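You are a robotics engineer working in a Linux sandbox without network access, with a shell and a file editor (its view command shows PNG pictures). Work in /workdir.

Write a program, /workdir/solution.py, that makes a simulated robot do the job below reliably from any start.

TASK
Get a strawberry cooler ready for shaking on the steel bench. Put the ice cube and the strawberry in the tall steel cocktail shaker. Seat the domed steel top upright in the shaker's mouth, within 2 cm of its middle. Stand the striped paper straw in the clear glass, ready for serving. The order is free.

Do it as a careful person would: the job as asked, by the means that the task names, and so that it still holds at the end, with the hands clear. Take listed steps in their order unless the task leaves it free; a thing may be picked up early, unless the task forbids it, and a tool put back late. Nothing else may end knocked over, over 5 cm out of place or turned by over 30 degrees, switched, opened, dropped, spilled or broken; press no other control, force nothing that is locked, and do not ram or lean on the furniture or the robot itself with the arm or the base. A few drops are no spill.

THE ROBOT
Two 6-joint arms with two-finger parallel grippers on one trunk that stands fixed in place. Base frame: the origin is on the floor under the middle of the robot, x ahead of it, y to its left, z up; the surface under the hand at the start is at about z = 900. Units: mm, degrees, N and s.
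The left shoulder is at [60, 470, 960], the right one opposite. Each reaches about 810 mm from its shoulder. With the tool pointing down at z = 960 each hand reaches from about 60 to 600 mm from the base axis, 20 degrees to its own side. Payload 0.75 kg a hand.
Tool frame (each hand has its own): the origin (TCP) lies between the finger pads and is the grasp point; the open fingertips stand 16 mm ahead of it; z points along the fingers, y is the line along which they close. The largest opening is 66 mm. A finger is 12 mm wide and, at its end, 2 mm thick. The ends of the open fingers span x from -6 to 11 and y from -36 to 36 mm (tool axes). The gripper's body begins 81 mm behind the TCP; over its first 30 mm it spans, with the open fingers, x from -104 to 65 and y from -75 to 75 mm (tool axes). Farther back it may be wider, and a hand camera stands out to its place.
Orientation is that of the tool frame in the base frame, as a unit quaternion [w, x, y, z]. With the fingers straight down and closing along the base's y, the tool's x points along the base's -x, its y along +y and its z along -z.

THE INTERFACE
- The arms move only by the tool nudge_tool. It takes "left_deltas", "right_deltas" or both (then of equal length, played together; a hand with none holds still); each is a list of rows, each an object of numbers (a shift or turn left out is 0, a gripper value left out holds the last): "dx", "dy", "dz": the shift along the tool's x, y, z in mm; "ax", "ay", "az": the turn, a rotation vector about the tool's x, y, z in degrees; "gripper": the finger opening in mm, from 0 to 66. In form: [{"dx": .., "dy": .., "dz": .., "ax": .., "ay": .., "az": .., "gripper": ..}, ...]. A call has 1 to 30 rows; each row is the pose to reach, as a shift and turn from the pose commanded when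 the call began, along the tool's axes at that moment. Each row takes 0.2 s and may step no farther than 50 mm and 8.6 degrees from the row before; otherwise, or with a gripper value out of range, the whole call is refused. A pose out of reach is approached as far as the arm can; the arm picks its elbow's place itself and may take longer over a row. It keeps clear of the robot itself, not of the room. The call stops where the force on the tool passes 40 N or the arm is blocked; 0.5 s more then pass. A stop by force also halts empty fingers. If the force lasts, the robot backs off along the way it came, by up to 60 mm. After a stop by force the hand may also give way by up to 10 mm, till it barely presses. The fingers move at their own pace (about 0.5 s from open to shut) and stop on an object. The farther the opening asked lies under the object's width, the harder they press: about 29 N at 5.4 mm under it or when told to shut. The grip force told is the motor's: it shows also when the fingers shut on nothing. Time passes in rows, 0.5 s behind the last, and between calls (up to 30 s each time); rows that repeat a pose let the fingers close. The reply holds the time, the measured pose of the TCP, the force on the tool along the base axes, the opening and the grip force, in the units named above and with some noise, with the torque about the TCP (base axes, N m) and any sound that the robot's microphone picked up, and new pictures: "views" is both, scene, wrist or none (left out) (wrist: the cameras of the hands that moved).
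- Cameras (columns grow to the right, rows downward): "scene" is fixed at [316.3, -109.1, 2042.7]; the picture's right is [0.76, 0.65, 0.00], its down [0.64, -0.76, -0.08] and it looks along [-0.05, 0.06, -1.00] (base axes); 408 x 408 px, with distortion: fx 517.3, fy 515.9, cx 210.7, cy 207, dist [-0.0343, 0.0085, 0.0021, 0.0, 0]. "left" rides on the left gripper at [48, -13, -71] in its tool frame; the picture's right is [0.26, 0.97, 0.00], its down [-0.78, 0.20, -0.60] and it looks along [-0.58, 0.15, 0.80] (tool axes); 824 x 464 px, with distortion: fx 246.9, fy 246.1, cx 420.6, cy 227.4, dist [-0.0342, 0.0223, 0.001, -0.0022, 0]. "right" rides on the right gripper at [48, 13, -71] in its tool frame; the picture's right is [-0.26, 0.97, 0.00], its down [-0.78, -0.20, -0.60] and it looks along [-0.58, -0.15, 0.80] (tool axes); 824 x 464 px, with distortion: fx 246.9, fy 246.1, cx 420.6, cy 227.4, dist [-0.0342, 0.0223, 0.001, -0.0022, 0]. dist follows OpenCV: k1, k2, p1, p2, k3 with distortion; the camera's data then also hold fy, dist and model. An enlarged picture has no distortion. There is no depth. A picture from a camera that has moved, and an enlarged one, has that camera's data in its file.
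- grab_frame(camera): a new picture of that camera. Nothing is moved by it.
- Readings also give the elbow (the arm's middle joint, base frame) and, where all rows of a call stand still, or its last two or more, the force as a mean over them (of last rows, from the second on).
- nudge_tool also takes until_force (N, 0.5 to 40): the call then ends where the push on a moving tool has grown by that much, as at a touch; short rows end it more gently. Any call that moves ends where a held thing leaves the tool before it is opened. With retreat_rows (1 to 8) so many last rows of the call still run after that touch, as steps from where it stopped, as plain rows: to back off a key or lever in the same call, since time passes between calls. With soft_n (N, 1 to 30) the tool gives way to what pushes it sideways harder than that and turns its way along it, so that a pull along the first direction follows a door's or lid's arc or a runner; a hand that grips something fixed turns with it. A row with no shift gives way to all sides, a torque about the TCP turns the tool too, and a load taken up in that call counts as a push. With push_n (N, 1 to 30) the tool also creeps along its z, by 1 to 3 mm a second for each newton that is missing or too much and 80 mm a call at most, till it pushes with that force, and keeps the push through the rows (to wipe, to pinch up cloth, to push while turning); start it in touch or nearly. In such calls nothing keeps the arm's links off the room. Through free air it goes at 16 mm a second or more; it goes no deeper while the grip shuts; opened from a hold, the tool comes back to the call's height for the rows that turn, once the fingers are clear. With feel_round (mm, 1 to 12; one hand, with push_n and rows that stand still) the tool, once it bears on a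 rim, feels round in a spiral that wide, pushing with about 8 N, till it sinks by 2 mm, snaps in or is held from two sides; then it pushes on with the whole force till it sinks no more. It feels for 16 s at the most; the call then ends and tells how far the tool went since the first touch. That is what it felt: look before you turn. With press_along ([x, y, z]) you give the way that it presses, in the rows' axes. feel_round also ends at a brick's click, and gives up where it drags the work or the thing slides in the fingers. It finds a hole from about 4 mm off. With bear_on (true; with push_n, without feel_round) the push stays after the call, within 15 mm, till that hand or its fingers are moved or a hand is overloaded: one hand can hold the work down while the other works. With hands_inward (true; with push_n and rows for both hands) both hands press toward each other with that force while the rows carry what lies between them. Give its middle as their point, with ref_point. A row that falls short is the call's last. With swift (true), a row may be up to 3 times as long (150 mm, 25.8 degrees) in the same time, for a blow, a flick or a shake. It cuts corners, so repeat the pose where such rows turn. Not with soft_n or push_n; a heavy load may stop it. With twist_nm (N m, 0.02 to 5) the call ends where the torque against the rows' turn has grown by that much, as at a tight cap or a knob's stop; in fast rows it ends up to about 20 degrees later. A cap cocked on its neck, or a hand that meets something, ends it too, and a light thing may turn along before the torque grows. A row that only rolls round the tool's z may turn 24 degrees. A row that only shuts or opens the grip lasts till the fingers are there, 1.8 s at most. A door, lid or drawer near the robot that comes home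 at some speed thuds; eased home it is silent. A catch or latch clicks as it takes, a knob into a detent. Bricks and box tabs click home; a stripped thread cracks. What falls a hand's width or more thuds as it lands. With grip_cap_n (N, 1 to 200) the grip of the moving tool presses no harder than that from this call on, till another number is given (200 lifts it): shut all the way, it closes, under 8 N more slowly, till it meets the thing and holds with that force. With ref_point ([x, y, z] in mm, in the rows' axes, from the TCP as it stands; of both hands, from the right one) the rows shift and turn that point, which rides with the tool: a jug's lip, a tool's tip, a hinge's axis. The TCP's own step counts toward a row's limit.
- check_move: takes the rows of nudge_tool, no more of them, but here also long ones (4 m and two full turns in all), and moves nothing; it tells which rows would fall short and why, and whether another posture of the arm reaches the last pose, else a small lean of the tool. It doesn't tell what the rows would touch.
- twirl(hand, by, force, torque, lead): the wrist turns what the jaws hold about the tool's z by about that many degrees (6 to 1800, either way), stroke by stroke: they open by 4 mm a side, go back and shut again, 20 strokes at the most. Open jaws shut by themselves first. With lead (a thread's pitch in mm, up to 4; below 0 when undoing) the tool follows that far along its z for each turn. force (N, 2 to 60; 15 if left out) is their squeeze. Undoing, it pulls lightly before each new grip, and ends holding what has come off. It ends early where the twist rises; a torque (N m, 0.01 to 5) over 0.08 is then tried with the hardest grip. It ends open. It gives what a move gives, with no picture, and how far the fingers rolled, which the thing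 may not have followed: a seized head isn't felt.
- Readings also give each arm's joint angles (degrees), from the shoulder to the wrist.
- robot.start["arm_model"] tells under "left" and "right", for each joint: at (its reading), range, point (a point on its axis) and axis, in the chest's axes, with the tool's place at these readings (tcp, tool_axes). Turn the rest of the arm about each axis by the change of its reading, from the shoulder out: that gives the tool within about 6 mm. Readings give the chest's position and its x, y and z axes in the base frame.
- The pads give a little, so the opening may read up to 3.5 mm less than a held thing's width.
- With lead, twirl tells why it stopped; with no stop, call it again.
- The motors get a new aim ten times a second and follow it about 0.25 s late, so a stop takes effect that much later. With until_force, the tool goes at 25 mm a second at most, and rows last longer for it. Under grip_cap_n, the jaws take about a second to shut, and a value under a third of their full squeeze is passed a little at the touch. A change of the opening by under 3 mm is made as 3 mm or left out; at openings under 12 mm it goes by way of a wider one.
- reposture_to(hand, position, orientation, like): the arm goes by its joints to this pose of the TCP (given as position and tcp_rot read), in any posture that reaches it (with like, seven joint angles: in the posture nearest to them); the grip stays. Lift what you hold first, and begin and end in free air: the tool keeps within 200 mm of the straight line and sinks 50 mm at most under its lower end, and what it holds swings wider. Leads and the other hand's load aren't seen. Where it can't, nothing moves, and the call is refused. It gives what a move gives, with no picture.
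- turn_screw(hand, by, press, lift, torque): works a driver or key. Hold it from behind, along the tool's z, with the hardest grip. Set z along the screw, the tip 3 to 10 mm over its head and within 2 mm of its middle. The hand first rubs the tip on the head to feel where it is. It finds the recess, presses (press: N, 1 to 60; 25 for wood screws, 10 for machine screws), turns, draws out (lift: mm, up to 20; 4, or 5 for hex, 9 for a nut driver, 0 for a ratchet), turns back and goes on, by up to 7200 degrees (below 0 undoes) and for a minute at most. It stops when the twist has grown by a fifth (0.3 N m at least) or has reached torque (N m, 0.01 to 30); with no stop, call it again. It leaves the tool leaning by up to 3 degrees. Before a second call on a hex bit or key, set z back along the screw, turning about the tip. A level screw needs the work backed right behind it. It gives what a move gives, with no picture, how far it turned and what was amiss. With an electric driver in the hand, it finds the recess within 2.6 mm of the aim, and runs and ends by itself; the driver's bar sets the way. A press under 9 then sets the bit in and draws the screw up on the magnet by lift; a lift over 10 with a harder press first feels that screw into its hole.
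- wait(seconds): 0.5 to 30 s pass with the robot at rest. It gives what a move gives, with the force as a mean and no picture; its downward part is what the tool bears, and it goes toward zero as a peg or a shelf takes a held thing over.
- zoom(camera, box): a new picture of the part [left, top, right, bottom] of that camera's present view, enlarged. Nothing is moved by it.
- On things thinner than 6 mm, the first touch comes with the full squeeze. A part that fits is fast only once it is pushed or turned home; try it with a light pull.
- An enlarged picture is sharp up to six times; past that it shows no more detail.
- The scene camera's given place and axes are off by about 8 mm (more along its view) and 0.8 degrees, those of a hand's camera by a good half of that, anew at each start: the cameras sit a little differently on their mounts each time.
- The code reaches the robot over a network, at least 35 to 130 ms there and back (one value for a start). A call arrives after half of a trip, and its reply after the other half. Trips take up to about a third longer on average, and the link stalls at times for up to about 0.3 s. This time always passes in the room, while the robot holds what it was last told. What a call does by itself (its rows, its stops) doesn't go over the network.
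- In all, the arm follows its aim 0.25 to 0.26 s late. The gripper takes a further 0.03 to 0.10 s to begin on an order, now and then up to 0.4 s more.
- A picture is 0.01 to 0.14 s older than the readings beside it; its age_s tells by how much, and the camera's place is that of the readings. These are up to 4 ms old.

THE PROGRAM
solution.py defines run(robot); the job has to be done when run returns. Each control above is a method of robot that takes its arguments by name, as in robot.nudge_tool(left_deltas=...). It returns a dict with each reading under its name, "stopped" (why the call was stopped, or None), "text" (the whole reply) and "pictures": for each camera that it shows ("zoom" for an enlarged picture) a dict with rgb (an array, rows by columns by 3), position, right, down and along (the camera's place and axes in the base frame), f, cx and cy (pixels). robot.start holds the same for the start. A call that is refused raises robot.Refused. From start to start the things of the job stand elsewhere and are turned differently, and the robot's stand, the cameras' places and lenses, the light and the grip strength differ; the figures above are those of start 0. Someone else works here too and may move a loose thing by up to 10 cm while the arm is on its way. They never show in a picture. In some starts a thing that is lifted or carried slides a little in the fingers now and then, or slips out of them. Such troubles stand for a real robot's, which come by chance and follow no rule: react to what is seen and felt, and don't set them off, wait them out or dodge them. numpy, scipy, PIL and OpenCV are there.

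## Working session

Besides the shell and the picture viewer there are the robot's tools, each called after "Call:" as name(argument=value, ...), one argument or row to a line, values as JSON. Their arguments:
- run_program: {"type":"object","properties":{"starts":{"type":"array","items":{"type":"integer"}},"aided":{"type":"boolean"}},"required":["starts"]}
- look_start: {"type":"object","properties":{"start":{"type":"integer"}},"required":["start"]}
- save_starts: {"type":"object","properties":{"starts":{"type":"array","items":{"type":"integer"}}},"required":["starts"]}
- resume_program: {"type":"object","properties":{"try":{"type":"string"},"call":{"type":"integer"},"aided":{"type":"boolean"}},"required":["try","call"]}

Start 0 reads:
time: 0.0
left_position: [299.9, 469.7, 1157.0]
left_tcp_rot: [-0.005, -0.001, 1.0, 0.001]
left_ft_force: [0.0, 0.0, -0.2]
left_wrist_torque: [0.01, -0.07, -0.01]
left_grip_width: 66.0
left_finger_force: 0.0
left_joint angles: [0.2, -19.3, 0.0, 91.0, -0.1, 108.9, 0.1]
left_elbow: [16.9, 470.1, 1262.9]
right_position: [300.2, -469.9, 1157.3]
right_tcp_rot: [-0.004, -0.001, 1.0, 0.0]
right_ft_force: [-0.6, 0.2, 0.7]
right_wrist_torque: [0.0, 0.06, 0.02]
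right_grip_width: 66.0
right_finger_force: 0.0
right_joint angles: [0.0, -19.3, 0.0, 91.0, 0.0, 108.8, -0.2]
right_elbow: [17.2, -470.1, 1263.1]
chest position: [-0.1, 0.1, 960.0]
chest axes: [[1.0, 0.0, 0.0], [0.0, 1.0, 0.0], [0.0, 0.0, 1.0]]
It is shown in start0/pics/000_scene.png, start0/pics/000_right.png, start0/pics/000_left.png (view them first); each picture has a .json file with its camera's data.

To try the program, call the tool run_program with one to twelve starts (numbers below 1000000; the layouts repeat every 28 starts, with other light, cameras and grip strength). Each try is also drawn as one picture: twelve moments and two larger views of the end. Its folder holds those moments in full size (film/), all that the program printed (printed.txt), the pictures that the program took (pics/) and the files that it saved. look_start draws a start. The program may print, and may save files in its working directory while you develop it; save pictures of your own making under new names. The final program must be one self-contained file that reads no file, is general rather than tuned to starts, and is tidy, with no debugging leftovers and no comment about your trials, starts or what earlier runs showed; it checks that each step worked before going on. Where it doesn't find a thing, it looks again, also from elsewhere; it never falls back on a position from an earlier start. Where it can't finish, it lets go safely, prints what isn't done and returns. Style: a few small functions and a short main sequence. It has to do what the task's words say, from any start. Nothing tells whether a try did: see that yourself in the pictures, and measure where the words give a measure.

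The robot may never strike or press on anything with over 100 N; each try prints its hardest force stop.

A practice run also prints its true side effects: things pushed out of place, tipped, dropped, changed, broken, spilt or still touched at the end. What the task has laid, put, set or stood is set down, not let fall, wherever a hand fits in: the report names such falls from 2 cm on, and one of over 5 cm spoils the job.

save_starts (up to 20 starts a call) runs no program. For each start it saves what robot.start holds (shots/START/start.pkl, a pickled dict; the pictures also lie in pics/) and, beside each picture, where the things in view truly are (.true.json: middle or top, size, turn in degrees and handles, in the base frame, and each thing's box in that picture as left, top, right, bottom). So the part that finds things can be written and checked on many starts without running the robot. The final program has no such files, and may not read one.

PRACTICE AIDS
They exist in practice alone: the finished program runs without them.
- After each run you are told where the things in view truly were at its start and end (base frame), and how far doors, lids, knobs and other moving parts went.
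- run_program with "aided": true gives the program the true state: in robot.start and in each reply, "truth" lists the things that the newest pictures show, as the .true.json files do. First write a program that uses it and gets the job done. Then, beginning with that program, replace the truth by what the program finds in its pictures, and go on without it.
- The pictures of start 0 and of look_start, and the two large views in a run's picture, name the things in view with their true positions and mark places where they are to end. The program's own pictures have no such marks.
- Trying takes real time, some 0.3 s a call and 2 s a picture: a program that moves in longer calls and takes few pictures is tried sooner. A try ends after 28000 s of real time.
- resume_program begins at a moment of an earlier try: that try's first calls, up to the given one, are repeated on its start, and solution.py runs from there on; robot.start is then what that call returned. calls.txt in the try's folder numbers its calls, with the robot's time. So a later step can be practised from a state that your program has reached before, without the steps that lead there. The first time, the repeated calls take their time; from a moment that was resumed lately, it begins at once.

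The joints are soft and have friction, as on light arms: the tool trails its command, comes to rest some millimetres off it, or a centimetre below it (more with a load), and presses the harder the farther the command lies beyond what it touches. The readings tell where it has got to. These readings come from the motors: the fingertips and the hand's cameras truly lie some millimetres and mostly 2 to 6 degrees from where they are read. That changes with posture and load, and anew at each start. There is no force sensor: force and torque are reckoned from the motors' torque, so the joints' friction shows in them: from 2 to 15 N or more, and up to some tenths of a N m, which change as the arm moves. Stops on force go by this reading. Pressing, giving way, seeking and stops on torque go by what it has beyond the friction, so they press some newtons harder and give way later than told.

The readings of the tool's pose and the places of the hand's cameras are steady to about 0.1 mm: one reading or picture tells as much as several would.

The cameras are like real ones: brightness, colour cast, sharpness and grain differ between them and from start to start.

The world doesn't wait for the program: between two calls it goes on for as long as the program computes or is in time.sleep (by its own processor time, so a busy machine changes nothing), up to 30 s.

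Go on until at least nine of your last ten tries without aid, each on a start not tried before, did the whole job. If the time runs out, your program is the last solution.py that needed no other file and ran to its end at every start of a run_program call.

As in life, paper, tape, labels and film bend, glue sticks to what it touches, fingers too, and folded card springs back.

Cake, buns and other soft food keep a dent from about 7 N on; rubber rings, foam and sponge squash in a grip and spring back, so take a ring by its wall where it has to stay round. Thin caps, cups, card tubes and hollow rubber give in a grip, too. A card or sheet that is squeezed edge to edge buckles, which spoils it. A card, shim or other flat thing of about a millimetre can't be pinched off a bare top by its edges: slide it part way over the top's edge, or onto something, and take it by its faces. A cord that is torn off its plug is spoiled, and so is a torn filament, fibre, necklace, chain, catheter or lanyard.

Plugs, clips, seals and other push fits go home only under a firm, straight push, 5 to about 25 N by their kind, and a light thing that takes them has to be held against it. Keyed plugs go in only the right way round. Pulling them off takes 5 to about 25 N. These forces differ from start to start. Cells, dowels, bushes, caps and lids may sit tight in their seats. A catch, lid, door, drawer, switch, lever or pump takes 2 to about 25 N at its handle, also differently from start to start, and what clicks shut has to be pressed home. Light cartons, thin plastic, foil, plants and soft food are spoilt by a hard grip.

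```bash
cd /workdir; ls -laR . | head -50; cat start0/pics/*.json; nproc; free -g; python3 -c "import cv2,scipy,numpy;print(cv2.__version__,scipy.__version__,numpy.__version__)"; pip list 2>/dev/null
```

```text
.:
total 16
drwxr-xr-x  4 agent agent 4096 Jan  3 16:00 .
drwxr-xr-x 22 root  root  4096 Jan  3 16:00 ..
drwxr-xr-x  2 agent agent 4096 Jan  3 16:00 pics
drwxr-xr-x  3 agent agent 4096 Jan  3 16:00 start0

./pics:
total 8
drwxr-xr-x 2 agent agent 4096 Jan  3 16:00 .
drwxr-xr-x 4 agent agent 4096 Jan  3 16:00 ..

./start0:
total 12
drwxr-xr-x 3 agent agent 4096 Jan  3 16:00 .
drwxr-xr-x 4 agent agent 4096 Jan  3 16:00 ..
drwxr-xr-x 2 agent agent 4096 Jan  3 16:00 pics

./start0/pics:
total 1220
drwxr-xr-x 2 agent agent   4096 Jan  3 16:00 .
drwxr-xr-x 3 agent agent   4096 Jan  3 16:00 ..
-rw-r--r-- 1 agent agent    272 Jan  1  1970 000_left.json
-rw-r--r-- 1 agent agent 451291 Jan  1  1970 000_left.png
-rw-r--r-- 1 agent agent    276 Jan  1  1970 000_right.json
-rw-r--r-- 1 agent agent 494558 Jan  1  1970 000_right.png
-rw-r--r-- 1 agent agent    271 Jan  1  1970 000_scene.json
-rw-r--r-- 1 agent agent 278208 Jan  1  1970 000_scene.png
{"position": [252.9, 456.9, 1227.7], "right": [-0.255, 0.967, 0.0037], "down": [0.7823, 0.2041, 0.5885], "along": [0.5683, 0.1528, -0.8085], "f": 246.9, "cx": 420.6, "cy": 227.4, "fy": 246.1, "dist": [-0.0342, 0.0223, 0.001, -0.0022, 0], "model": "radial", "age_s": 0.126}{"position": [251.8, -457.6, 1229.4], "right": [0.2559, 0.9667, -0.0037], "down": [0.7806, -0.2044, 0.5907], "along": [0.5703, -0.154, -0.8069], "f": 246.9, "cx": 420.6, "cy": 227.4, "fy": 246.1, "dist": [-0.0342, 0.0223, 0.001, -0.0022, 0], "model": "radial", "age_s": 0.113}{"position": [316.3, -109.1, 2042.7], "right": [0.7627, 0.6468, 0.0], "down": [0.6449, -0.7605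, -0.0751], "along": [-0.0486, 0.0573, -0.9972], "f": 517.3, "cx": 210.7, "cy": 207.0, "fy": 515.9, "dist": [-0.0343, 0.0085, 0.0021, 0.0, 0], "model": "radial", "age_s": 0.134}2
               total        used        free      shared  buff/cache   available
Mem:               3           0           3           0           0           3
Swap:              0           0           0
4.12.0 1.16.1 2.3.5
```

View /workdir/start0/pics/000_scene.png

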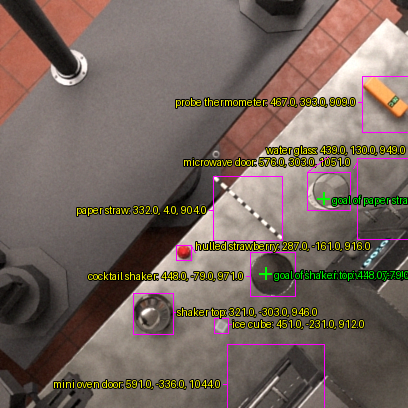

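View /workdir/start0/pics/000_right.png

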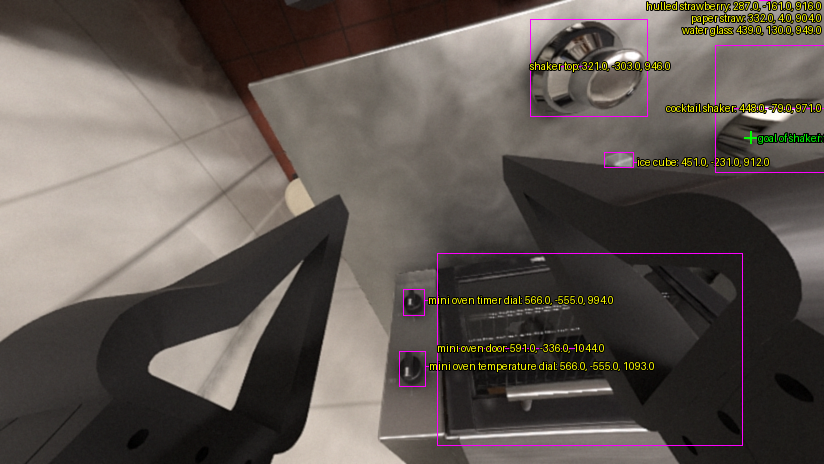

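View /workdir/start0/pics/000_left.png

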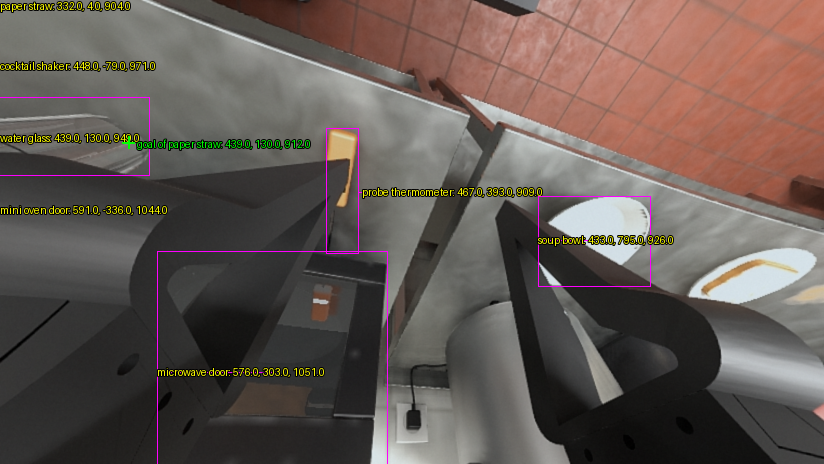

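Call:
save_starts(
  starts=[0,1,2,3,4,5,6,7,8,9,10,11,12,13,14,15,16,17,18,19],
)

```text
shots/0: start.pkl, pics/000_scene.true.json, pics/000_right.true.json, pics/000_left.true.json
shots/1: start.pkl, pics/000_scene.true.json, pics/000_right.true.json, pics/000_left.true.json
shots/2: start.pkl, pics/000_scene.true.json, pics/000_right.true.json, pics/000_left.true.json
shots/3: start.pkl, pics/000_scene.true.json, pics/000_right.true.json, pics/000_left.true.json
shots/4: start.pkl, pics/000_scene.true.json, pics/000_right.true.json, pics/000_left.true.json
shots/5: start.pkl, pics/000_scene.true.json, pics/000_right.true.json, pics/000_left.true.json
shots/6: start.pkl, pics/000_scene.true.json, pics/000_right.true.json, pics/000_left.true.json
shots/7: start.pkl, pics/000_scene.true.json, pics/000_right.true.json, pics/000_left.true.json
shots/8: start.pkl, pics/000_scene.true.json, pics/000_right.true.json, pics/000_left.true.json
shots/9: start.pkl, pics/000_scene.true.json, pics/000_right.true.json, pics/000_left.true.json
shots/10: start.pkl, pics/000_scene.true.json, pics/000_right.true.json, pics/000_left.true.json
shots/11: start.pkl, pics/000_scene.true.json, pics/000_right.true.json, pics/000_left.true.json
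shots/12: start.pkl, pics/000_scene.true.json, pics/000_right.true.json, pics/000_left.true.json
shots/13: start.pkl, pics/000_scene.true.json, pics/000_right.true.json, pics/000_left.true.json
shots/14: start.pkl, pics/000_scene.true.json, pics/000_right.true.json, pics/000_left.true.json
shots/15: start.pkl, pics/000_scene.true.json, pics/000_right.true.json, pics/000_left.true.json
shots/16: start.pkl, pics/000_scene.true.json, pics/000_right.true.json, pics/000_left.true.json
shots/17: start.pkl, pics/000_scene.true.json, pics/000_right.true.json, pics/000_left.true.json
shots/18: start.pkl, pics/000_scene.true.json, pics/000_right.true.json, pics/000_left.true.json
shots/19: start.pkl, pics/000_scene.true.json, pics/000_right.true.json, pics/000_left.true.json
```

```bash
cd /workdir; ls shots/0 shots/0/pics; cat shots/0/pics/000_scene.true.json; echo; python3 -c "
import pickle
d=pickle.load(open('shots/0/start.pkl','rb'))
for k,v in d.items():
    if k=='pictures':
        for c,p in v.items(): print(c,{a:(b if a!='rgb' else b.shape) for a,b in p.items()})
    else: print(k,repr(v))
"
```

```text
shots/0:
pics
start.pkl

shots/0/pics:
000_left.json
000_left.png
000_left.true.json
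000_right.json
000_right.png
000_right.true.json
000_scene.json
000_scene.png
000_scene.true.json
{"time_s": 0.0, "things": [{"name": "ice cube", "centre": [451.0, -231.0, 912.0], "size": [24.0, 24.0, 24.0], "yaw": -171.0, "tilt": 0, "foot_top_z": [900.0, 924.0], "box": [214, 318, 228, 333]}, {"name": "cocktail shaker", "centre": [448.0, -79.0, 971.0], "size": [84.0, 82.0, 142.0], "yaw": 126.0, "tilt": 0, "foot_top_z": [900.0, 1042.0], "box": [250, 252, 295, 296]}, {"name": "hulled strawberry", "centre": [287.0, -161.0, 916.0], "size": [31.0, 31.0, 32.0], "yaw": 33.0, "tilt": 0, "foot_top_z": [900.0, 932.0], "box": [176, 245, 191, 260]}, {"name": "shaker top", "centre": [321.0, -303.0, 946.0], "size": [86.0, 84.0, 93.0], "yaw": 89.0, "tilt": 0, "foot_top_z": [900.0, 993.0], "handles": [[321.0, -303.0, 977.0]], "box": [133, 293, 173, 334]}, {"name": "paper straw", "centre": [332.0, 4.0, 904.0], "size": [8.0, 8.0, 200.0], "yaw": -93.0, "tilt": 90, "foot_top_z": [900.0, 908.0], "box": [213, 176, 282, 240]}, {"name": "water glass", "top": [439.0, 130.0, 912.0], "size": [42.0, 42.0], "yaw": 150.0}, {"name": "probe thermometer", "centre": [467.0, 393.0, 909.0], "size": [34.0, 220.0, 18.0], "yaw": -93.0, "tilt": 0, "foot_top_z": [900.0, 918.0], "box": [362, 76, 424, 132]}, {"name": "mini oven temperature dial", "centre": [566.0, -555.0, 1093.0], "handles": [[567.0, -555.0, 1093.0]], "moves": "turns", "axis": [1.0, -0.05, 0.0], "pivot": [576.0, -556.0, 1093.0], "now": 0.0, "shut_open": [0.0, 270.0]}, {"name": "mini oven timer dial", "centre": [566.0, -555.0, 994.0], "handles": [[567.0, -555.0, 994.0]], "moves": "turns", "axis": [1.0, -0.05, 0.0], "pivot": [576.0, -556.0, 994.0], "now": 0.0, "shut_open": [0.0, 270.0]}, {"name": "mini oven door", "centre": [591.0, -336.0, 1044.0],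 "handles": [[548.0, -330.0, 1138.0]], "moves": "turns", "axis": [-0.05, -1.0, 0.0], "pivot": [589.0, -375.0, 922.0], "now": -0.0, "shut_open": [0.0, 88.0], "box": [227, 344, 324, 420]}, {"name": "microwave door", "centre": [576.0, 303.0, 1051.0], "handles": [[515.0, 146.0, 1051.0]], "moves": "turns", "axis": [0.0, 0.0, -1.0], "pivot": [571.0, 491.0, 1045.0], "now": 0.0, "shut_open": [0.0, 100.0], "box": [357, 158, 424, 239]}, {"name": "soup bowl", "centre": [433.0, 795.0, 926.0], "size": [190.0, 190.0, 53.0], "yaw": -92.0, "tilt": 0, "foot_top_z": [900.0, 953.0]}, {"name": "water glass", "centre": [439.0, 130.0, 949.0], "size": [76.0, 76.0, 98.0], "yaw": 150.0, "tilt": 0, "foot_top_z": [900.0, 998.0], "box": [307, 172, 350, 210]}]}
stopped None
text 'time: 0.0\nleft_position: [299.9, 469.7, 1157.0]\nleft_tcp_rot: [-0.005, -0.001, 1.0, 0.001]\nleft_ft_force: [0.0, 0.0, -0.2]\nleft_wrist_torque: [0.01, -0.07, -0.01]\nleft_grip_width: 66.0\nleft_finger_force: 0.0\nleft_joint angles: [0.2, -19.3, 0.0, 91.0, -0.1, 108.9, 0.1]\nleft_elbow: [16.9, 470.1, 1262.9]\nright_position: [300.2, -469.9, 1157.3]\nright_tcp_rot: [-0.004, -0.001, 1.0, 0.0]\nright_ft_force: [-0.6, 0.2, 0.7]\nright_wrist_torque: [0.0, 0.06, 0.02]\nright_grip_width: 66.0\nright_finger_force: 0.0\nright_joint angles: [0.0, -19.3, 0.0, 91.0, 0.0, 108.8, -0.2]\nright_elbow: [17.2, -470.1, 1263.1]\nchest position: [-0.1, 0.1, 960.0]\nchest axes: [[1.0, 0.0, 0.0], [0.0, 1.0, 0.0], [0.0, 0.0, 1.0]]'
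time 0.0
left_position [299.9, 469.7, 1157.0]
left_tcp_rot [-0.005, -0.001, 1.0, 0.001]
left_ft_force [0.0, 0.0, -0.2]
left_wrist_torque [0.01, -0.07, -0.01]
left_grip_width 66.0
left_finger_force 0.0
left_joint angles [0.2, -19.3, 0.0, 91.0, -0.1, 108.9, 0.1]
left_elbow [16.9, 470.1, 1262.9]
right_position [300.2, -469.9, 1157.3]
right_tcp_rot [-0.004, -0.001, 1.0, 0.0]
right_ft_force [-0.6, 0.2, 0.7]
right_wrist_torque [0.0, 0.06, 0.02]
right_grip_width 66.0
right_finger_force 0.0
right_joint angles [0.0, -19.3, 0.0, 91.0, 0.0, 108.8, -0.2]
right_elbow [17.2, -470.1, 1263.1]
chest position [-0.1, 0.1, 960.0]
chest axes [[1.0, 0.0, 0.0], [0.0, 1.0, 0.0], [0.0, 0.0, 1.0]]
scene {'position': array([ 316.3, -109.1, 2042.7]), 'right': array([0.7627, 0.6468, 0.    ]), 'down': array([ 0.6449, -0.7605, -0.0751]), 'along': array([-0.0486,  0.0573, -0.9972]), 'f': 517.3, 'cx': 210.7, 'cy': 207.0, 'fy': 515.9, 'dist': array([-0.0343,  0.0085,  0.0021,  0.    ,  0.    ]), 'model': 'radial', 'age_s': 0.134, 'rgb': (408, 408, 3)}
right {'position': array([ 251.8, -457.6, 1229.4]), 'right': array([ 0.2559,  0.9667, -0.0037]), 'down': array([ 0.7806, -0.2044,  0.5907]), 'along': array([ 0.5703, -0.154 , -0.8069]), 'f': 246.9, 'cx': 420.6, 'cy': 227.4, 'fy': 246.1, 'dist': array([-0.0342,  0.0223,  0.001 , -0.0022,  0.    ]), 'model': 'radial', 'age_s': 0.113, 'rgb': (464, 824, 3)}
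left {'position': array([ 252.9,  456.9, 1227.7]), 'right': array([-0.255 ,  0.967 ,  0.0037]), 'down': array([0.7823, 0.2041, 0.5885]), 'along': array([ 0.5683,  0.1528, -0.8085]), 'f': 246.9, 'cx': 420.6, 'cy': 227.4, 'fy': 246.1, 'dist': array([-0.0342,  0.0223,  0.001 , -0.0022,  0.    ]), 'model': 'radial', 'age_s': 0.126, 'rgb': (464, 824, 3)}
arm_model {'left': {'at': [0.16, -19.26, 0.0, 91.04, -0.12, 108.92, 0.14], 'range': [[-175.0, 175.0], [-104.0, 70.0], [0.0, 0.0], [2.0, 178.0], [-175.0, 175.0], [-105.0, 126.0], [-175.0, 175.0]], 'point': [[60.0, 470.0, -48.0], [60.0, 470.0, 0.0], [60.0, 470.0, 0.0], [17.2, 470.1, 302.8], [207.2, 469.6, 365.4], [302.2, 469.3, 396.7], [300.9, 469.5, 291.9]], 'axis': [[0.0, 0.0, -1.0], [0.0027, 1.0, 0.0], [0.0, 0.0, 0.0], [0.0027, 1.0, 0.0], [-0.9498, 0.0026, -0.3127], [0.0021, 1.0, 0.002], [0.0121, -0.002, 0.9999]], 'slides': [False, False, False, False, False, False, False], 'tcp': [299.8, 469.7, 196.9], 'tool_axes': [[-0.9999, -0.0012, 0.0113], [-0.0011, 1.0, 0.002], [-0.0113, 0.002, -0.9999]]}, 'right': {'at': [0.03, -19.26, 0.0, 90.96, -0.03, 108.83, -0.17], 'range': [[-175.0, 175.0], [-104.0, 70.0], [0.0, 0.0], [2.0, 178.0], [-175.0, 175.0], [-105.0, 126.0], [-175.0, 175.0]], 'point': [[60.0, -470.0, -48.1], [60.0, -470.0, 0.0], [60.0, -470.0, 0.0], [17.2, -470.0, 302.9], [207.1, -469.9, 365.7], [302.1, -469.9, 397.1], [301.1, -469.9, 292.3]], 'axis': [[0.0, 0.0, 1.0], [-0.0005, 1.0, 0.0], [0.0, 0.0, 0.0], [-0.0005, 1.0, 0.0], [0.9494, 0.0005, 0.3141], [-0.0003, 1.0, -0.0005], [-0.0091, -0.0005, -1.0]], 'slides': [False, False, False, False, False, False, False], 'tcp': [300.3, -470.0, 197.3], 'tool_axes': [[-1.0, -0.0026, 0.0083], [-0.0026, 1.0, -0.0004], [-0.0083, -0.0005, -1.0]]}}
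```

Call:
save_starts(
  starts=[20,21,22,23,24,25,26,27,28,29,30,31,32,33,34,35,36,37,38,39],
)

```text
shots/20: start.pkl, pics/000_scene.true.json, pics/000_right.true.json, pics/000_left.true.json
shots/21: start.pkl, pics/000_scene.true.json, pics/000_right.true.json, pics/000_left.true.json
shots/22: start.pkl, pics/000_scene.true.json, pics/000_right.true.json, pics/000_left.true.json
shots/23: start.pkl, pics/000_scene.true.json, pics/000_right.true.json, pics/000_left.true.json
shots/24: start.pkl, pics/000_scene.true.json, pics/000_right.true.json, pics/000_left.true.json
shots/25: start.pkl, pics/000_scene.true.json, pics/000_right.true.json, pics/000_left.true.json
shots/26: start.pkl, pics/000_scene.true.json, pics/000_right.true.json, pics/000_left.true.json
shots/27: start.pkl, pics/000_scene.true.json, pics/000_right.true.json, pics/000_left.true.json
shots/28: start.pkl, pics/000_scene.true.json, pics/000_right.true.json, pics/000_left.true.json
shots/29: start.pkl, pics/000_scene.true.json, pics/000_right.true.json, pics/000_left.true.json
shots/30: start.pkl, pics/000_scene.true.json, pics/000_right.true.json, pics/000_left.true.json
shots/31: start.pkl, pics/000_scene.true.json, pics/000_right.true.json, pics/000_left.true.json
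shots/32: start.pkl, pics/000_scene.true.json, pics/000_right.true.json, pics/000_left.true.json
shots/33: start.pkl, pics/000_scene.true.json, pics/000_right.true.json, pics/000_left.true.json
shots/34: start.pkl, pics/000_scene.true.json, pics/000_right.true.json, pics/000_left.true.json
shots/35: start.pkl, pics/000_scene.true.json, pics/000_right.true.json, pics/000_left.true.json
shots/36: start.pkl, pics/000_scene.true.json, pics/000_right.true.json, pics/000_left.true.json
shots/37: start.pkl, pics/000_scene.true.json, pics/000_right.true.json, pics/000_left.true.json
shots/38: start.pkl, pics/000_scene.true.json, pics/000_right.true.json, pics/000_left.true.json
shots/39: start.pkl, pics/000_scene.true.json, pics/000_right.true.json, pics/000_left.true.json
```

```bash
cd /workdir; mkdir -p dev; cat > dev/table.py <<'E'
import json,pickle,sys,numpy as np
names=['ice cube','cocktail shaker','hulled strawberry','shaker top','paper straw','water glass']
for s in range(40):
    try: t=json.load(open(f'shots/{s}/pics/000_scene.true.json'))['things']
    except Exception as e: continue
    d=pickle.load(open(f'shots/{s}/start.pkl','rb'))
    print('==',s,'cam',d['pictures']['scene']['position'],d['pictures']['scene']['f'],d['pictures']['scene']['rgb'].shape,d['left_position'],d['right_position'])
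    for n in names:
        for x in t:
            if x['name']==n and 'centre' in x: print('   ',n,x['centre'],x['size'],x['yaw'],x['tilt'],x.get('box'),x.get('handles',''))
    print('    other',[(x['name'],x.get('centre')) for x in t if x['name'] not in names])
E
python3 dev/table.py | head -170
```

```text
== 0 cam [ 316.3 -109.1 2042.7] 517.3 (408, 408, 3) [299.9, 469.7, 1157.0] [300.2, -469.9, 1157.3]
    ice cube [451.0, -231.0, 912.0] [24.0, 24.0, 24.0] -171.0 0 [214, 318, 228, 333] 
    cocktail shaker [448.0, -79.0, 971.0] [84.0, 82.0, 142.0] 126.0 0 [250, 252, 295, 296] 
    hulled strawberry [287.0, -161.0, 916.0] [31.0, 31.0, 32.0] 33.0 0 [176, 245, 191, 260] 
    shaker top [321.0, -303.0, 946.0] [86.0, 84.0, 93.0] 89.0 0 [133, 293, 173, 334] [[321.0, -303.0, 977.0]]
    paper straw [332.0, 4.0, 904.0] [8.0, 8.0, 200.0] -93.0 90 [213, 176, 282, 240] 
    water glass [439.0, 130.0, 949.0] [76.0, 76.0, 98.0] 150.0 0 [307, 172, 350, 210] 
    other [('probe thermometer', [467.0, 393.0, 909.0]), ('mini oven temperature dial', [566.0, -555.0, 1093.0]), ('mini oven timer dial', [566.0, -555.0, 994.0]), ('mini oven door', [591.0, -336.0, 1044.0]), ('microwave door', [576.0, 303.0, 1051.0]), ('soup bowl', [433.0, 795.0, 926.0])]
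== 1 cam [ 601.7  -53.6 2026.4] 506.0 (408, 408, 3) [300.0, 470.4, 1157.3] [296.8, -295.3, 1229.9]
    ice cube [345.0, -280.0, 912.0] [24.0, 24.0, 24.0] -95.0 0 [124, 234, 138, 247] 
    cocktail shaker [435.0, -88.0, 971.0] [84.0, 82.0, 142.0] -103.0 0 [186, 262, 227, 308] 
    hulled strawberry [305.0, -108.0, 916.0] [31.0, 31.0, 32.0] 111.0 0 [201, 230, 215, 244] 
    shaker top [447.0, -336.0, 946.0] [86.0, 84.0, 93.0] -135.0 0 [77, 261, 116, 300] [[447.0, -336.0, 977.0]]
    paper straw [319.0, -4.0, 904.0] [8.0, 8.0, 200.0] -93.0 90 [242, 210, 261, 293] 
    other [('probe thermometer', [452.0, 385.0, 909.0]), ('microwave door', [561.0, 296.0, 1051.0]), ('mini oven door', [579.0, -343.0, 1044.0]), ('mini oven temperature dial', [554.0, -562.0, 1093.0]), ('soup bowl', [417.0, 788.0, 926.0]), ('mini oven timer dial', [554.0, -562.0, 994.0]), ('microwave time dial', [524.0, 53.0, 1057.0])]
== 2 cam [ 582.1    8.6 1991.5] 450.9 (408, 408, 3) [300.0, 469.7, 1157.7] [300.3, -470.2, 1157.6]
    ice cube [285.0, -88.0, 912.0] [24.0, 24.0, 24.0] 61.0 0 [220, 222, 232, 235] 
    cocktail shaker [433.0, -48.0, 971.0] [84.0, 82.0, 142.0] -111.0 0 [196, 260, 236, 302] 
    hulled strawberry [294.0, 3.0, 916.0] [31.0, 31.0, 32.0] -148.0 0 [252, 241, 264, 253] 
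    shaker top [332.0, -215.0, 946.0] [86.0, 84.0, 93.0] -50.0 0 [155, 206, 189, 241] [[332.0, -215.0, 977.0]]
    paper straw [300.0, 43.0, 904.0] [8.0, 8.0, 200.0] -87.0 90 [256, 220, 286, 295] 
    water glass [409.0, 125.0, 949.0] [76.0, 76.0, 98.0] -78.0 0 [273, 289, 309, 324] 
    other [('probe thermometer', [392.0, 444.0, 909.0]), ('microwave door', [510.0, 366.0, 1051.0]), ('mini oven temperature dial', [591.0, -488.0, 1093.0]), ('mini oven timer dial', [591.0, -488.0, 994.0]), ('mini oven door', [594.0, -268.0, 1044.0]), ('microwave time dial', [498.0, 120.0, 1057.0]), ('soup bowl', [315.0, 840.0, 926.0])]
== 3 cam [ 181.2  -92.8 2041.7] 541.3 (408, 408, 3) [300.2, 470.6, 1157.6] [300.4, -470.0, 1157.6]
    ice cube [313.0, -134.0, 912.0] [24.0, 24.0, 24.0] 75.0 0 [246, 229, 260, 244] 
    cocktail shaker [428.0, -79.0, 971.0] [84.0, 82.0, 142.0] -20.0 0 [232, 141, 277, 191] 
    hulled strawberry [325.0, -76.0, 916.0] [31.0, 31.0, 32.0] -155.0 0 [222, 213, 237, 227] 
    shaker top [378.0, -226.0, 946.0] [86.0, 84.0, 93.0] 39.0 0 [284, 205, 326, 246] [[378.0, -226.0, 977.0]]
    paper straw [333.0, 35.0, 904.0] [8.0, 8.0, 200.0] -88.0 90 [164, 154, 203, 240] 
    water glass [436.0, 111.0, 949.0] [76.0, 76.0, 98.0] -107.0 0 [148, 109, 186, 153] 
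    other [('probe thermometer', [435.0, 433.0, 909.0]), ('microwave door', [551.0, 353.0, 1051.0]), ('mini oven temperature dial', [612.0, -503.0, 1093.0]), ('mini oven timer dial', [612.0, -503.0, 994.0]), ('mini oven door', [619.0, -283.0, 1044.0]), ('soup bowl', [367.0, 831.0, 926.0]), ('microwave time dial', [533.0, 107.0, 1057.0])]
== 4 cam [ 309.9 -181.8 2028.9] 541.3 (408, 408, 3) [300.0, 470.1, 1157.6] [300.2, -470.4, 1157.5]
    ice cube [348.0, -112.0, 912.0] [24.0, 24.0, 24.0] 109.0 0 [217, 260, 232, 274] 
    cocktail shaker [483.0, -66.0, 971.0] [84.0, 82.0, 142.0] 77.0 0 [273, 210, 320, 256] 
    hulled strawberry [397.0, -72.0, 916.0] [31.0, 31.0, 32.0] -136.0 0 [239, 239, 254, 254] 
    shaker top [416.0, -236.0, 946.0] [86.0, 84.0, 93.0] 81.0 0 [241, 305, 283, 348] [[416.0, -236.0, 977.0]]
    paper straw [348.0, 45.0, 904.0] [8.0, 8.0, 200.0] -85.0 90 [173, 185, 266, 201] 
    water glass [425.0, 178.0, 949.0] [76.0, 76.0, 98.0] -56.0 0 [236, 99, 274, 145] 
    other [('probe thermometer', [430.0, 448.0, 909.0]), ('microwave door', [550.0, 373.0, 1051.0]), ('mini oven temperature dial', [652.0, -479.0, 1093.0]), ('mini oven timer dial', [652.0, -479.0, 994.0]), ('mini oven door', [649.0, -258.0, 1044.0]), ('microwave time dial', [544.0, 127.0, 1057.0]), ('soup bowl', [344.0, 842.0, 926.0])]
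== 5 cam [ 384.3  141.3 2032. ] 541.3 (408, 408, 3) [299.9, 470.0, 1157.1] [300.5, -470.0, 1156.8]
    ice cube [264.0, -289.0, 912.0] [24.0, 24.0, 24.0] 61.0 0 [125, 167, 138, 180] 
    cocktail shaker [437.0, -84.0, 971.0] [84.0, 82.0, 142.0] -86.0 0 [87, 265, 137, 312] 
    hulled strawberry [304.0, -79.0, 916.0] [31.0, 31.0, 32.0] 142.0 0 [167, 252, 181, 266] 
    shaker top [316.0, -198.0, 946.0] [86.0, 84.0, 93.0] 6.0 0 [116, 199, 157, 239] [[316.0, -198.0, 977.0]]
    paper straw [321.0, 10.0, 904.0] [8.0, 8.0, 200.0] -92.0 90 [153, 269, 233, 329] 
    water glass [385.0, 127.0, 949.0] [76.0, 76.0, 98.0] 51.0 0 [183, 342, 224, 386] 
    other [('probe thermometer', [447.0, 401.0, 909.0]), ('mini oven temperature dial', [567.0, -544.0, 1093.0]), ('microwave door', [558.0, 314.0, 1051.0]), ('mini oven timer dial', [567.0, -544.0, 994.0]), ('mini oven door', [588.0, -324.0, 1044.0]), ('soup bowl', [404.0, 803.0, 926.0])]
== 6 cam [ 621.2   90.5 1999. ] 316.3 (408, 408, 3) [300.4, 469.7, 1157.0] [300.0, -469.8, 1157.5]
    ice cube [393.0, -133.0, 912.0] [24.0, 24.0, 24.0] -23.0 0 [157, 237, 166, 246] 
    cocktail shaker [474.0, -89.0, 971.0] [84.0, 82.0, 142.0] 174.0 0 [148, 247, 177, 276] 
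    hulled strawberry [335.0, -110.0, 916.0] [31.0, 31.0, 32.0] -89.0 0 [168, 223, 176, 232] 
    shaker top [463.0, -260.0, 946.0] [86.0, 84.0, 93.0] 46.0 0 [107, 241, 133, 266] [[463.0, -260.0, 977.0]]
    paper straw [326.0, 27.0, 904.0] [8.0, 8.0, 200.0] -85.0 90 [205, 207, 214, 261] 
    water glass [422.0, 185.0, 949.0] [76.0, 76.0, 98.0] 78.0 0 [240, 253, 265, 278] 
    other [('probe thermometer', [406.0, 430.0, 909.0]), ('microwave door', [526.0, 357.0, 1051.0]), ('mini oven temperature dial', [635.0, -495.0, 1093.0]), ('mini oven timer dial', [635.0, -495.0, 994.0]), ('mini oven door', [630.0, -274.0, 1044.0]), ('soup bowl', [317.0, 824.0, 926.0]), ('microwave time dial', [522.0, 111.0, 1057.0])]
== 7 cam [ 403.8 -142.8 2071.5] 538.4 (408, 408, 3) [299.9, 469.5, 1157.2] [300.4, -470.4, 1157.3]
    ice cube [457.0, -216.0, 912.0] [24.0, 24.0, 24.0] -136.0 0 [241, 252, 253, 265] 
    cocktail shaker [619.0, -139.0, 971.0] [84.0, 82.0, 142.0] -176.0 0 [267, 155, 312, 199] 
    hulled strawberry [493.0, -142.0, 916.0] [31.0, 31.0, 32.0] -25.0 0 [231, 215, 245, 229] 
    shaker top [606.0, -266.0, 946.0] [86.0, 84.0, 93.0] -44.0 0 [295, 213, 335, 252] [[606.0, -266.0, 977.0]]
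    paper straw [508.0, 1.0, 904.0] [8.0, 8.0, 200.0] -93.0 90 [164, 140, 239, 195] 
    other [('probe thermometer', [645.0, 389.0, 909.0])]
== 8 cam [ 435.4 -118.3 2058.5] 537.8 (408, 408, 3) [300.4, 470.0, 1157.7] [300.3, -469.7, 1157.4]
    ice cube [434.0, -204.0, 912.0] [24.0, 24.0, 24.0] 176.0 0 [164, 245, 175, 257] 
    cocktail shaker [518.0, -133.0, 971.0] [84.0, 82.0, 142.0] -13.0 0 [183, 271, 227, 315] 
    hulled strawberry [423.0, -135.0, 916.0] [31.0, 31.0, 32.0] 30.0 0 [194, 236, 208, 251] 
    shaker top [465.0, -365.0, 946.0] [86.0, 84.0, 93.0] 158.0 0 [76, 251, 116, 291] [[465.0, -365.0, 977.0]]
    paper straw [414.0, 17.0, 904.0] [8.0, 8.0, 200.0] -95.0 90 [268, 188, 273, 280] 
    other [('probe thermometer', [560.0, 402.0, 909.0]), ('mini oven temperature dial', [632.0, -548.0, 1093.0]), ('mini oven timer dial', [632.0, -548.0, 994.0]), ('mini oven door', [664.0, -330.0, 1044.0]), ('microwave door', [666.0, 310.0, 1051.0])]
== 9 cam [ 348.1 -158.5 2035.9] 443.0 (408, 408, 3) [299.8, 470.2, 1157.3] [300.0, -469.3, 1157.6]
    ice cube [308.0, -213.0, 912.0] [24.0, 24.0, 24.0] 41.0 0 [171, 257, 181, 268] 
    cocktail shaker [489.0, -112.0, 971.0] [84.0, 82.0, 142.0] -148.0 0 [246, 249, 284, 286] 
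    hulled strawberry [408.0, -205.0, 916.0] [31.0, 31.0, 32.0] 19.0 0 [206, 274, 218, 286] 
    shaker top [398.0, -318.0, 946.0] [86.0, 84.0, 93.0] -143.0 0 [168, 300, 202, 335] [[398.0, -318.0, 977.0]]
    paper straw [368.0, 2.0, 904.0] [8.0, 8.0, 200.0] -96.0 90 [209, 179, 273, 228] 
    water glass [502.0, 143.0, 949.0] [76.0, 76.0, 98.0] 13.0 0 [300, 163, 338, 196] 
    other [('mini oven temperature dial', [573.0, -569.0, 1093.0]), ('probe thermometer', [522.0, 383.0, 909.0]), ('mini oven timer dial', [573.0, -569.0, 994.0]), ('mini oven door', [610.0, -351.0, 1044.0]), ('microwave door', [626.0, 288.0, 1051.0]), ('soup bowl', [508.0, 786.0, 926.0])]
== 10 cam [  98.8  130.8 2023.2] 456.6 (408, 408, 3) [300.3, 469.8, 1157.3] [300.4, -469.7, 1157.3]
    ice cube [327.0, -143.0, 912.0] [24.0, 24.0, 24.0] 128.0 0 [218, 169, 228, 180] 
    cocktail shaker [433.0, -130.0, 971.0] [84.0, 82.0, 142.0] 95.0 0 [168, 115, 204, 164] 
    hulled strawberry [287.0, -62.0, 916.0] [31.0, 31.0, 32.0] -65.0 0 [207, 202, 219, 215] 
    shaker top [331.0, -285.0, 946.0] [86.0, 84.0, 93.0] -168.0 0 [242, 115, 275, 152] [[331.0, -285.0, 977.0]]
    paper straw [312.0, 51.0, 904.0] [8.0, 8.0, 200.0] -89.0 90 [144, 208, 206, 261] 
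    water glass [358.0, 193.0, 949.0] [76.0, 76.0, 98.0] -74.0 0 [96, 242, 134, 276] 
    other [('probe thermometer', [416.0, 449.0, 909.0]), ('microwave door', [531.0, 368.0, 1051.0]), ('mini oven temperature dial', [587.0, -489.0, 1093.0]), ('mini oven timer dial', [587.0, -489.0, 994.0]), ('mini oven door', [596.0, -268.0, 1044.0]), ('microwave time dial', [512.0, 123.0, 1057.0]), ('microwave stop button', [520.0, 145.0, 950.0]), ('soup bowl', [351.0, 847.0, 926.0])]
== 11 cam [  73.5  238.2 1984.4] 541.3 (408, 408, 3) [300.2, 469.6, 1157.2] [300.2, -470.1, 1157.8]
    ice cube [404.0, 15.0, 912.0] [24.0, 24.0, 24.0] 17.0 0 [149, 225, 163, 240] 
    cocktail shaker [505.0, 1.0, 971.0] [84.0, 82.0, 142.0] -5.0 0 [93, 154, 140, 215] 
    hulled strawberry [453.0, -103.0, 916.0] [31.0, 31.0, 32.0] -151.0 0 [168, 174, 182, 187] 
    shaker top [405.0, -211.0, 946.0] [86.0, 84.0, 93.0] 130.0 0 [203, 133, 242, 177] [[405.0, -211.0, 977.0]]
    paper straw [349.0, 60.0, 904.0] [8.0, 8.0, 200.0] -84.0 90 [122, 239, 203, 292] 
    water glass [371.0, 129.0, 949.0] [76.0, 76.0, 98.0] 89.0 0 [104, 252, 146, 299] 
    other [('probe thermometer', [419.0, 465.0, 909.0]), ('microwave door', [541.0, 394.0, 1051.0]), ('mini oven temperature dial', [670.0, -455.0, 1093.0]), ('mini oven timer dial', [670.0, -455.0, 994.0]), ('microwave time dial', [542.0, 148.0, 1057.0]), ('microwave stop button', [549.0, 171.0, 950.0]), ('mini oven door', [660.0, -234.0, 1044.0])]
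== 12 cam [  71.1 -160.8 2028.5] 395.8 (408, 408, 3) [300.4, 469.8, 1157.6] [300.3, -469.9, 1156.9]
    ice cube [289.0, -159.0, 912.0] [24.0, 24.0, 24.0] -119.0 0 [230, 214, 241, 225] 
    cocktail shaker [361.0, -56.0, 971.0] [84.0, 82.0, 142.0] -98.0 0 [190, 159, 222, 199] 
    hulled strawberry [286.0, -58.0, 916.0] [31.0, 31.0, 32.0] 7.0 0 [196, 208, 207, 218] 
    shaker top [335.0, -336.0, 946.0] [86.0, 84.0, 93.0] 80.0 0 [284, 205, 314, 234] [[335.0, -336.0, 977.0]]
    paper straw [289.0, 21.0, 904.0] [8.0, 8.0, 200.0] -89.0 90 [165, 174, 186, 239] 
    water glass [366.0, 150.0, 949.0] [76.0, 76.0, 98.0] 175.0 0 [121, 148, 151, 180] 
    other [('probe thermometer', [398.0, 418.0, 909.0]), ('mini oven temperature dial', [558.0, -521.0, 1093.0]), ('microwave door', [512.0, 336.0, 1051.0]), ('mini oven timer dial', [558.0, -521.0, 994.0]), ('mini oven door', [570.0, -301.0, 1044.0]), ('soup bowl', [338.0, 817.0, 926.0]), ('microwave time dial', [490.0, 91.0, 1057.0])]
== 13 cam [ 225.9 -182.4 2027.7] 541.3 (408, 408, 3) [299.9, 469.8, 1157.5] [300.3, -470.3, 1157.2]
    ice cube [333.0, -18.0, 912.0] [24.0, 24.0, 24.0] 110.0 0 [201, 236, 216, 252] 
    cocktail shaker [509.0, -82.0, 971.0] [84.0, 82.0, 142.0] -109.0 0 [279, 181, 327, 234] 
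    hulled strawberry [341.0, -164.0, 916.0] [31.0, 31.0, 32.0] -104.0 0 [248, 291, 263, 307] 
    shaker top [474.0, -223.0, 946.0] [86.0, 84.0, 93.0] 93.0 0 [304, 261, 347, 304] [[474.0, -223.0, 977.0]]
    paper straw [377.0, 55.0, 904.0] [8.0, 8.0, 200.0] -91.0 90 [165, 177, 243, 234] 
    water glass [442.0, 156.0, 949.0] [76.0, 76.0, 98.0] 108.0 0 [180, 119, 218, 165] 
    other [('probe thermometer', [497.0, 448.0, 909.0]), ('mini oven temperature dial', [631.0, -495.0, 1093.0]), ('microwave door', [609.0, 363.0, 1051.0]), ('mini oven timer dial', [631.0, -495.0, 994.0]), ('mini oven door', [649.0, -275.0, 1044.0])]
== 14 cam [ 580.3   75.5 2014.9] 455.1 (408, 408, 3) [300.3, 469.8, 1156.9] [300.2, -469.4, 1157.2]
    ice cube [389.0, -231.0, 912.0] [24.0, 24.0, 24.0] -56.0 0 [134, 220, 144, 231] 
    cocktail shaker [418.0, -54.0, 971.0] [84.0, 82.0, 142.0] -119.0 0 [171, 242, 210, 286] 
    hulled strawberry [311.0, -54.0, 916.0] [31.0, 31.0, 32.0] -57.0 0 [209, 231, 222, 243] 
    shaker top [476.0, -331.0, 946.0] [86.0, 84.0, 93.0] -56.0 0 [69, 217, 104, 251] [[476.0, -331.0, 977.0]]
    paper straw [334.0, 53.0, 904.0] [8.0, 8.0, 200.0] -89.0 90 [226, 233, 268, 302] 
    water glass [388.0, 115.0, 949.0] [76.0, 76.0, 98.0] 5.0 0 [246, 276, 279, 312] 
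    other [('probe thermometer', [444.0, 449.0, 909.0]), ('microwave door', [558.0, 366.0, 1051.0]), ('mini oven temperature dial', [602.0, -491.0, 1093.0]), ('mini oven timer dial', [602.0, -491.0, 994.0]), ('mini oven door', [614.0, -270.0, 1044.0]), ('microwave time dial', [535.0, 122.0, 1057.0])]
== 15 cam [ 301.2   61.3 2049.3] 529.5 (408, 408, 3) [300.1, 470.0, 1157.0] [299.9, -470.8, 1157.4]
    ice cube [474.0, -166.0, 912.0] [24.0, 24.0, 24.0] 19.0 0 [120, 151, 134, 165] 
    cocktail shaker [500.0, -78.0, 971.0] [84.0, 82.0, 142.0] 14.0 0 [83, 170, 132, 214] 
    hulled strawberry [412.0, -75.0, 916.0] [31.0, 31.0, 32.0] -174.0 0 [150, 190, 165, 205] 
    shaker top [380.0, -217.0, 946.0] [86.0, 84.0, 93.0] -177.0 0 [149, 113, 188, 152] [[380.0, -217.0, 977.0]]
    paper straw [383.0, 17.0, 904.0] [8.0, 8.0, 200.0] -93.0 90 [128, 236, 221, 242] 
    water glass [444.0, 127.0, 949.0] [76.0, 76.0, 98.0] -15.0 0 [124, 276, 164, 314] 
    other [('probe thermometer', [516.0, 407.0, 909.0]), ('mini oven temperature dial', [620.0, -540.0, 1093.0]), ('mini oven timer dial', [620.0, -540.0, 994.0]), ('microwave door', [625.0, 318.0, 1051.0]), ('mini oven door', [644.0, -321.0, 1044.0])]
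== 16 cam [  10.1  227.  1991.4] 541.3 (408, 408, 3) [300.1, 469.3, 1157.8] [297.7, -294.2, 1229.1]
    ice cube [281.0, -225.0, 912.0] [24.0, 24.0, 24.0] 5.0 0 [232, 210, 246, 224] 
    cocktail shaker [372.0, -196.0, 971.0] [84.0, 82.0, 142.0] -92.0 0 [177, 158, 218, 219] 
    hulled strawberry [295.0, -100.0, 916.0] [31.0, 31.0, 32.0] 150.0 0 [192, 248, 207, 262] 
    shaker top [304.0, -329.0, 946.0] [86.0, 84.0, 93.0] 167.0 0 [239, 154, 276, 197] [[304.0, -329.0, 977.0]]
    paper straw [329.0, -50.0, 904.0] [8.0, 8.0, 200.0] -96.0 90 [139, 234, 207, 297] 
    other [('probe thermometer', [482.0, 331.0, 909.0]), ('mini oven door', [571.0, -403.0, 1044.0]), ('microwave door', [586.0, 236.0, 1051.0]), ('soup bowl', [467.0, 735.0, 926.0]), ('microwave time dial', [536.0, -4.0, 1057.0]), ('mini oven temperature dial', [535.0, -620.0, 1093.0])]
== 17 cam [ 213.5  -89.5 2040.9] 503.1 (408, 408, 3) [299.8, 470.7, 1157.7] [300.4, -470.2, 1157.7]
    ice cube [450.0, -252.0, 912.0] [24.0, 24.0, 24.0] 134.0 0 [310, 219, 324, 233] 
    cocktail shaker [508.0, -4.0, 971.0] [84.0, 82.0, 142.0] -173.0 0 [205, 126, 246, 177] 
    hulled strawberry [426.0, -20.0, 916.0] [31.0, 31.0, 32.0] -113.0 0 [209, 191, 223, 204] 
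    shaker top [523.0, -254.0, 946.0] [86.0, 84.0, 93.0] 5.0 0 [309, 178, 347, 215] [[523.0, -254.0, 977.0]]
    paper straw [357.0, 51.0, 904.0] [8.0, 8.0, 200.0] -85.0 90 [160, 173, 191, 256] 
    water glass [437.0, 164.0, 949.0] [76.0, 76.0, 98.0] -16.0 0 [121, 136, 158, 176] 
    other [('probe thermometer', [437.0, 454.0, 909.0]), ('microwave door', [557.0, 380.0, 1051.0]), ('mini oven temperature dial', [665.0, -471.0, 1093.0]), ('mini oven timer dial', [665.0, -471.0, 994.0]), ('microwave time dial', [552.0, 134.0, 1057.0]), ('mini oven door', [660.0, -251.0, 1044.0])]
== 18 cam [ 307.2  143.5 2047.4] 533.5 (408, 408, 3) [300.1, 470.3, 1157.5] [300.0, -470.1, 1157.6]
    ice cube [363.0, -318.0, 912.0] [24.0, 24.0, 24.0] -47.0 0 [237, 114, 250, 128] 
    cocktail shaker [542.0, -103.0, 971.0] [84.0, 82.0, 142.0] -95.0 0 [112, 154, 156, 205] 
    hulled strawberry [469.0, -82.0, 916.0] [31.0, 31.0, 32.0] 92.0 0 [165, 201, 178, 215] 
    shaker top [470.0, -216.0, 946.0] [86.0, 84.0, 93.0] -175.0 0 [167, 129, 206, 169] [[470.0, -216.0, 977.0]]
    paper straw [412.0, 1.0, 904.0] [8.0, 8.0, 200.0] -96.0 90 [144, 234, 231, 269] 
    other [('mini oven temperature dial', [614.0, -570.0, 1093.0]), ('probe thermometer', [568.0, 382.0, 909.0]), ('mini oven timer dial', [614.0, -570.0, 994.0]), ('mini oven door', [652.0, -353.0, 1044.0]), ('microwave door', [671.0, 286.0, 1051.0])]
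== 19 cam [ 682.2  154.5 2007.9] 338.2 (408, 408, 3) [299.9, 470.1, 1157.8] [306.5, -284.7, 1229.6]
    ice cube [368.0, -211.0, 912.0] [24.0, 24.0, 24.0] -155.0 0 [137, 212, 146, 221] 
    cocktail shaker [519.0, -182.0, 971.0] [84.0, 82.0, 142.0] -172.0 0 [107, 236, 141, 269] 
    hulled strawberry [433.0, -165.0, 916.0] [31.0, 31.0, 32.0] -46.0 0 [141, 233, 151, 242] 
    shaker top [485.0, -344.0, 946.0] [86.0, 84.0, 93.0] -84.0 0 [77, 221, 104, 248] [[485.0, -344.0, 977.0]]
    paper straw [418.0, -29.0, 904.0] [8.0, 8.0, 200.0] -97.0 90 [171, 221, 200, 275] 
    other [('probe thermometer', [579.0, 349.0, 909.0]), ('mini oven door', [653.0, -386.0, 1044.0])]
== 20 cam [ 108.6   96.3 2019.9] 508.2 (408, 408, 3) [300.0, 470.7, 1157.2] [300.4, -470.3, 1157.3]
    ice cube [343.0, -250.0, 912.0] [24.0, 24.0, 24.0] -153.0 0 [279, 190, 294, 205] 
    cocktail shaker [467.0, -44.0, 971.0] [84.0, 82.0, 142.0] 5.0 0 [159, 157, 199, 210] 
    hulled strawberry [349.0, -153.0, 916.0] [31.0, 31.0, 32.0] -67.0 0 [243, 210, 256, 223] 
    shaker top [472.0, -253.0, 946.0] [86.0, 84.0, 93.0] -9.0 0 [240, 130, 276, 170] [[472.0, -253.0, 977.0]]
    paper straw [366.0, 49.0, 904.0] [8.0, 8.0, 200.0] -90.0 90 [145, 216, 191, 293] 
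    water glass [496.0, 175.0, 949.0] [76.0, 76.0, 98.0] 13.0 0 [63, 204, 104, 245] 
    other [('probe thermometer', [480.0, 444.0, 909.0]), ('microwave door', [593.0, 360.0, 1051.0]), ('mini oven temperature dial', [629.0, -497.0, 1093.0]), ('mini oven timer dial', [629.0, -497.0, 994.0]), ('mini oven door', [643.0, -277.0, 1044.0])]
== 21 cam [ 134.2 -189.9 2028.9] 438.4 (408, 408, 3) [300.2, 470.2, 1156.9] [300.0, -469.6, 1157.5]
    ice cube [421.0, -250.0, 912.0] [24.0, 24.0, 24.0] -37.0 0 [289, 205, 301, 217] 
    cocktail shaker [408.0, -109.0, 971.0] [84.0, 82.0, 142.0] -92.0 0 [233, 155, 269, 197] 
    hulled strawberry [274.0, -202.0, 916.0] [31.0, 31.0, 32.0] -175.0 0 [243, 241, 255, 253] 
    shaker top [370.0, -385.0, 946.0] [86.0, 84.0, 93.0] 55.0 0 [312, 239, 346, 273] [[370.0, -385.0, 977.0]]
    paper straw [317.0, 2.0, 904.0] [8.0, 8.0, 200.0] -91.0 90 [170, 160, 217, 221] 
    water glass [380.0, 110.0, 949.0] [76.0, 76.0, 98.0] 93.0 0 [155, 124, 186, 161] 
    other [('probe thermometer', [442.0, 394.0, 909.0]), ('mini oven temperature dial', [566.0, -551.0, 1093.0]), ('microwave door', [553.0, 307.0, 1051.0]), ('mini oven timer dial', [566.0, -551.0, 994.0]), ('mini oven door', [586.0, -332.0, 1044.0]), ('soup bowl', [396.0, 795.0, 926.0])]Traceback (most recent call last):
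  File "/workdir/dev/table.py", line 7, in <module>
    print('==',s,'cam',d['pictures']['scene']['position'],d['pictures']['scene']['f'],d['pictures']['scene']['rgb'].shape,d['left_position'],d['right_position'])
    ~~~~~^^^^^^^^^^^^^^^^^^^^^^^^^^^^^^^^^^^^^^^^^^^^^^^^^^^^^^^^^^^^^^^^^^^^^^^^^^^^^^^^^^^^^^^^^^^^^^^^^^^^^^^^^^^^^^^^^^^^^^^^^^^^^^^^^^^^^^^^^^^^^^^^^^^^^^^^
BrokenPipeError: [Errno 32] Broken pipe
```

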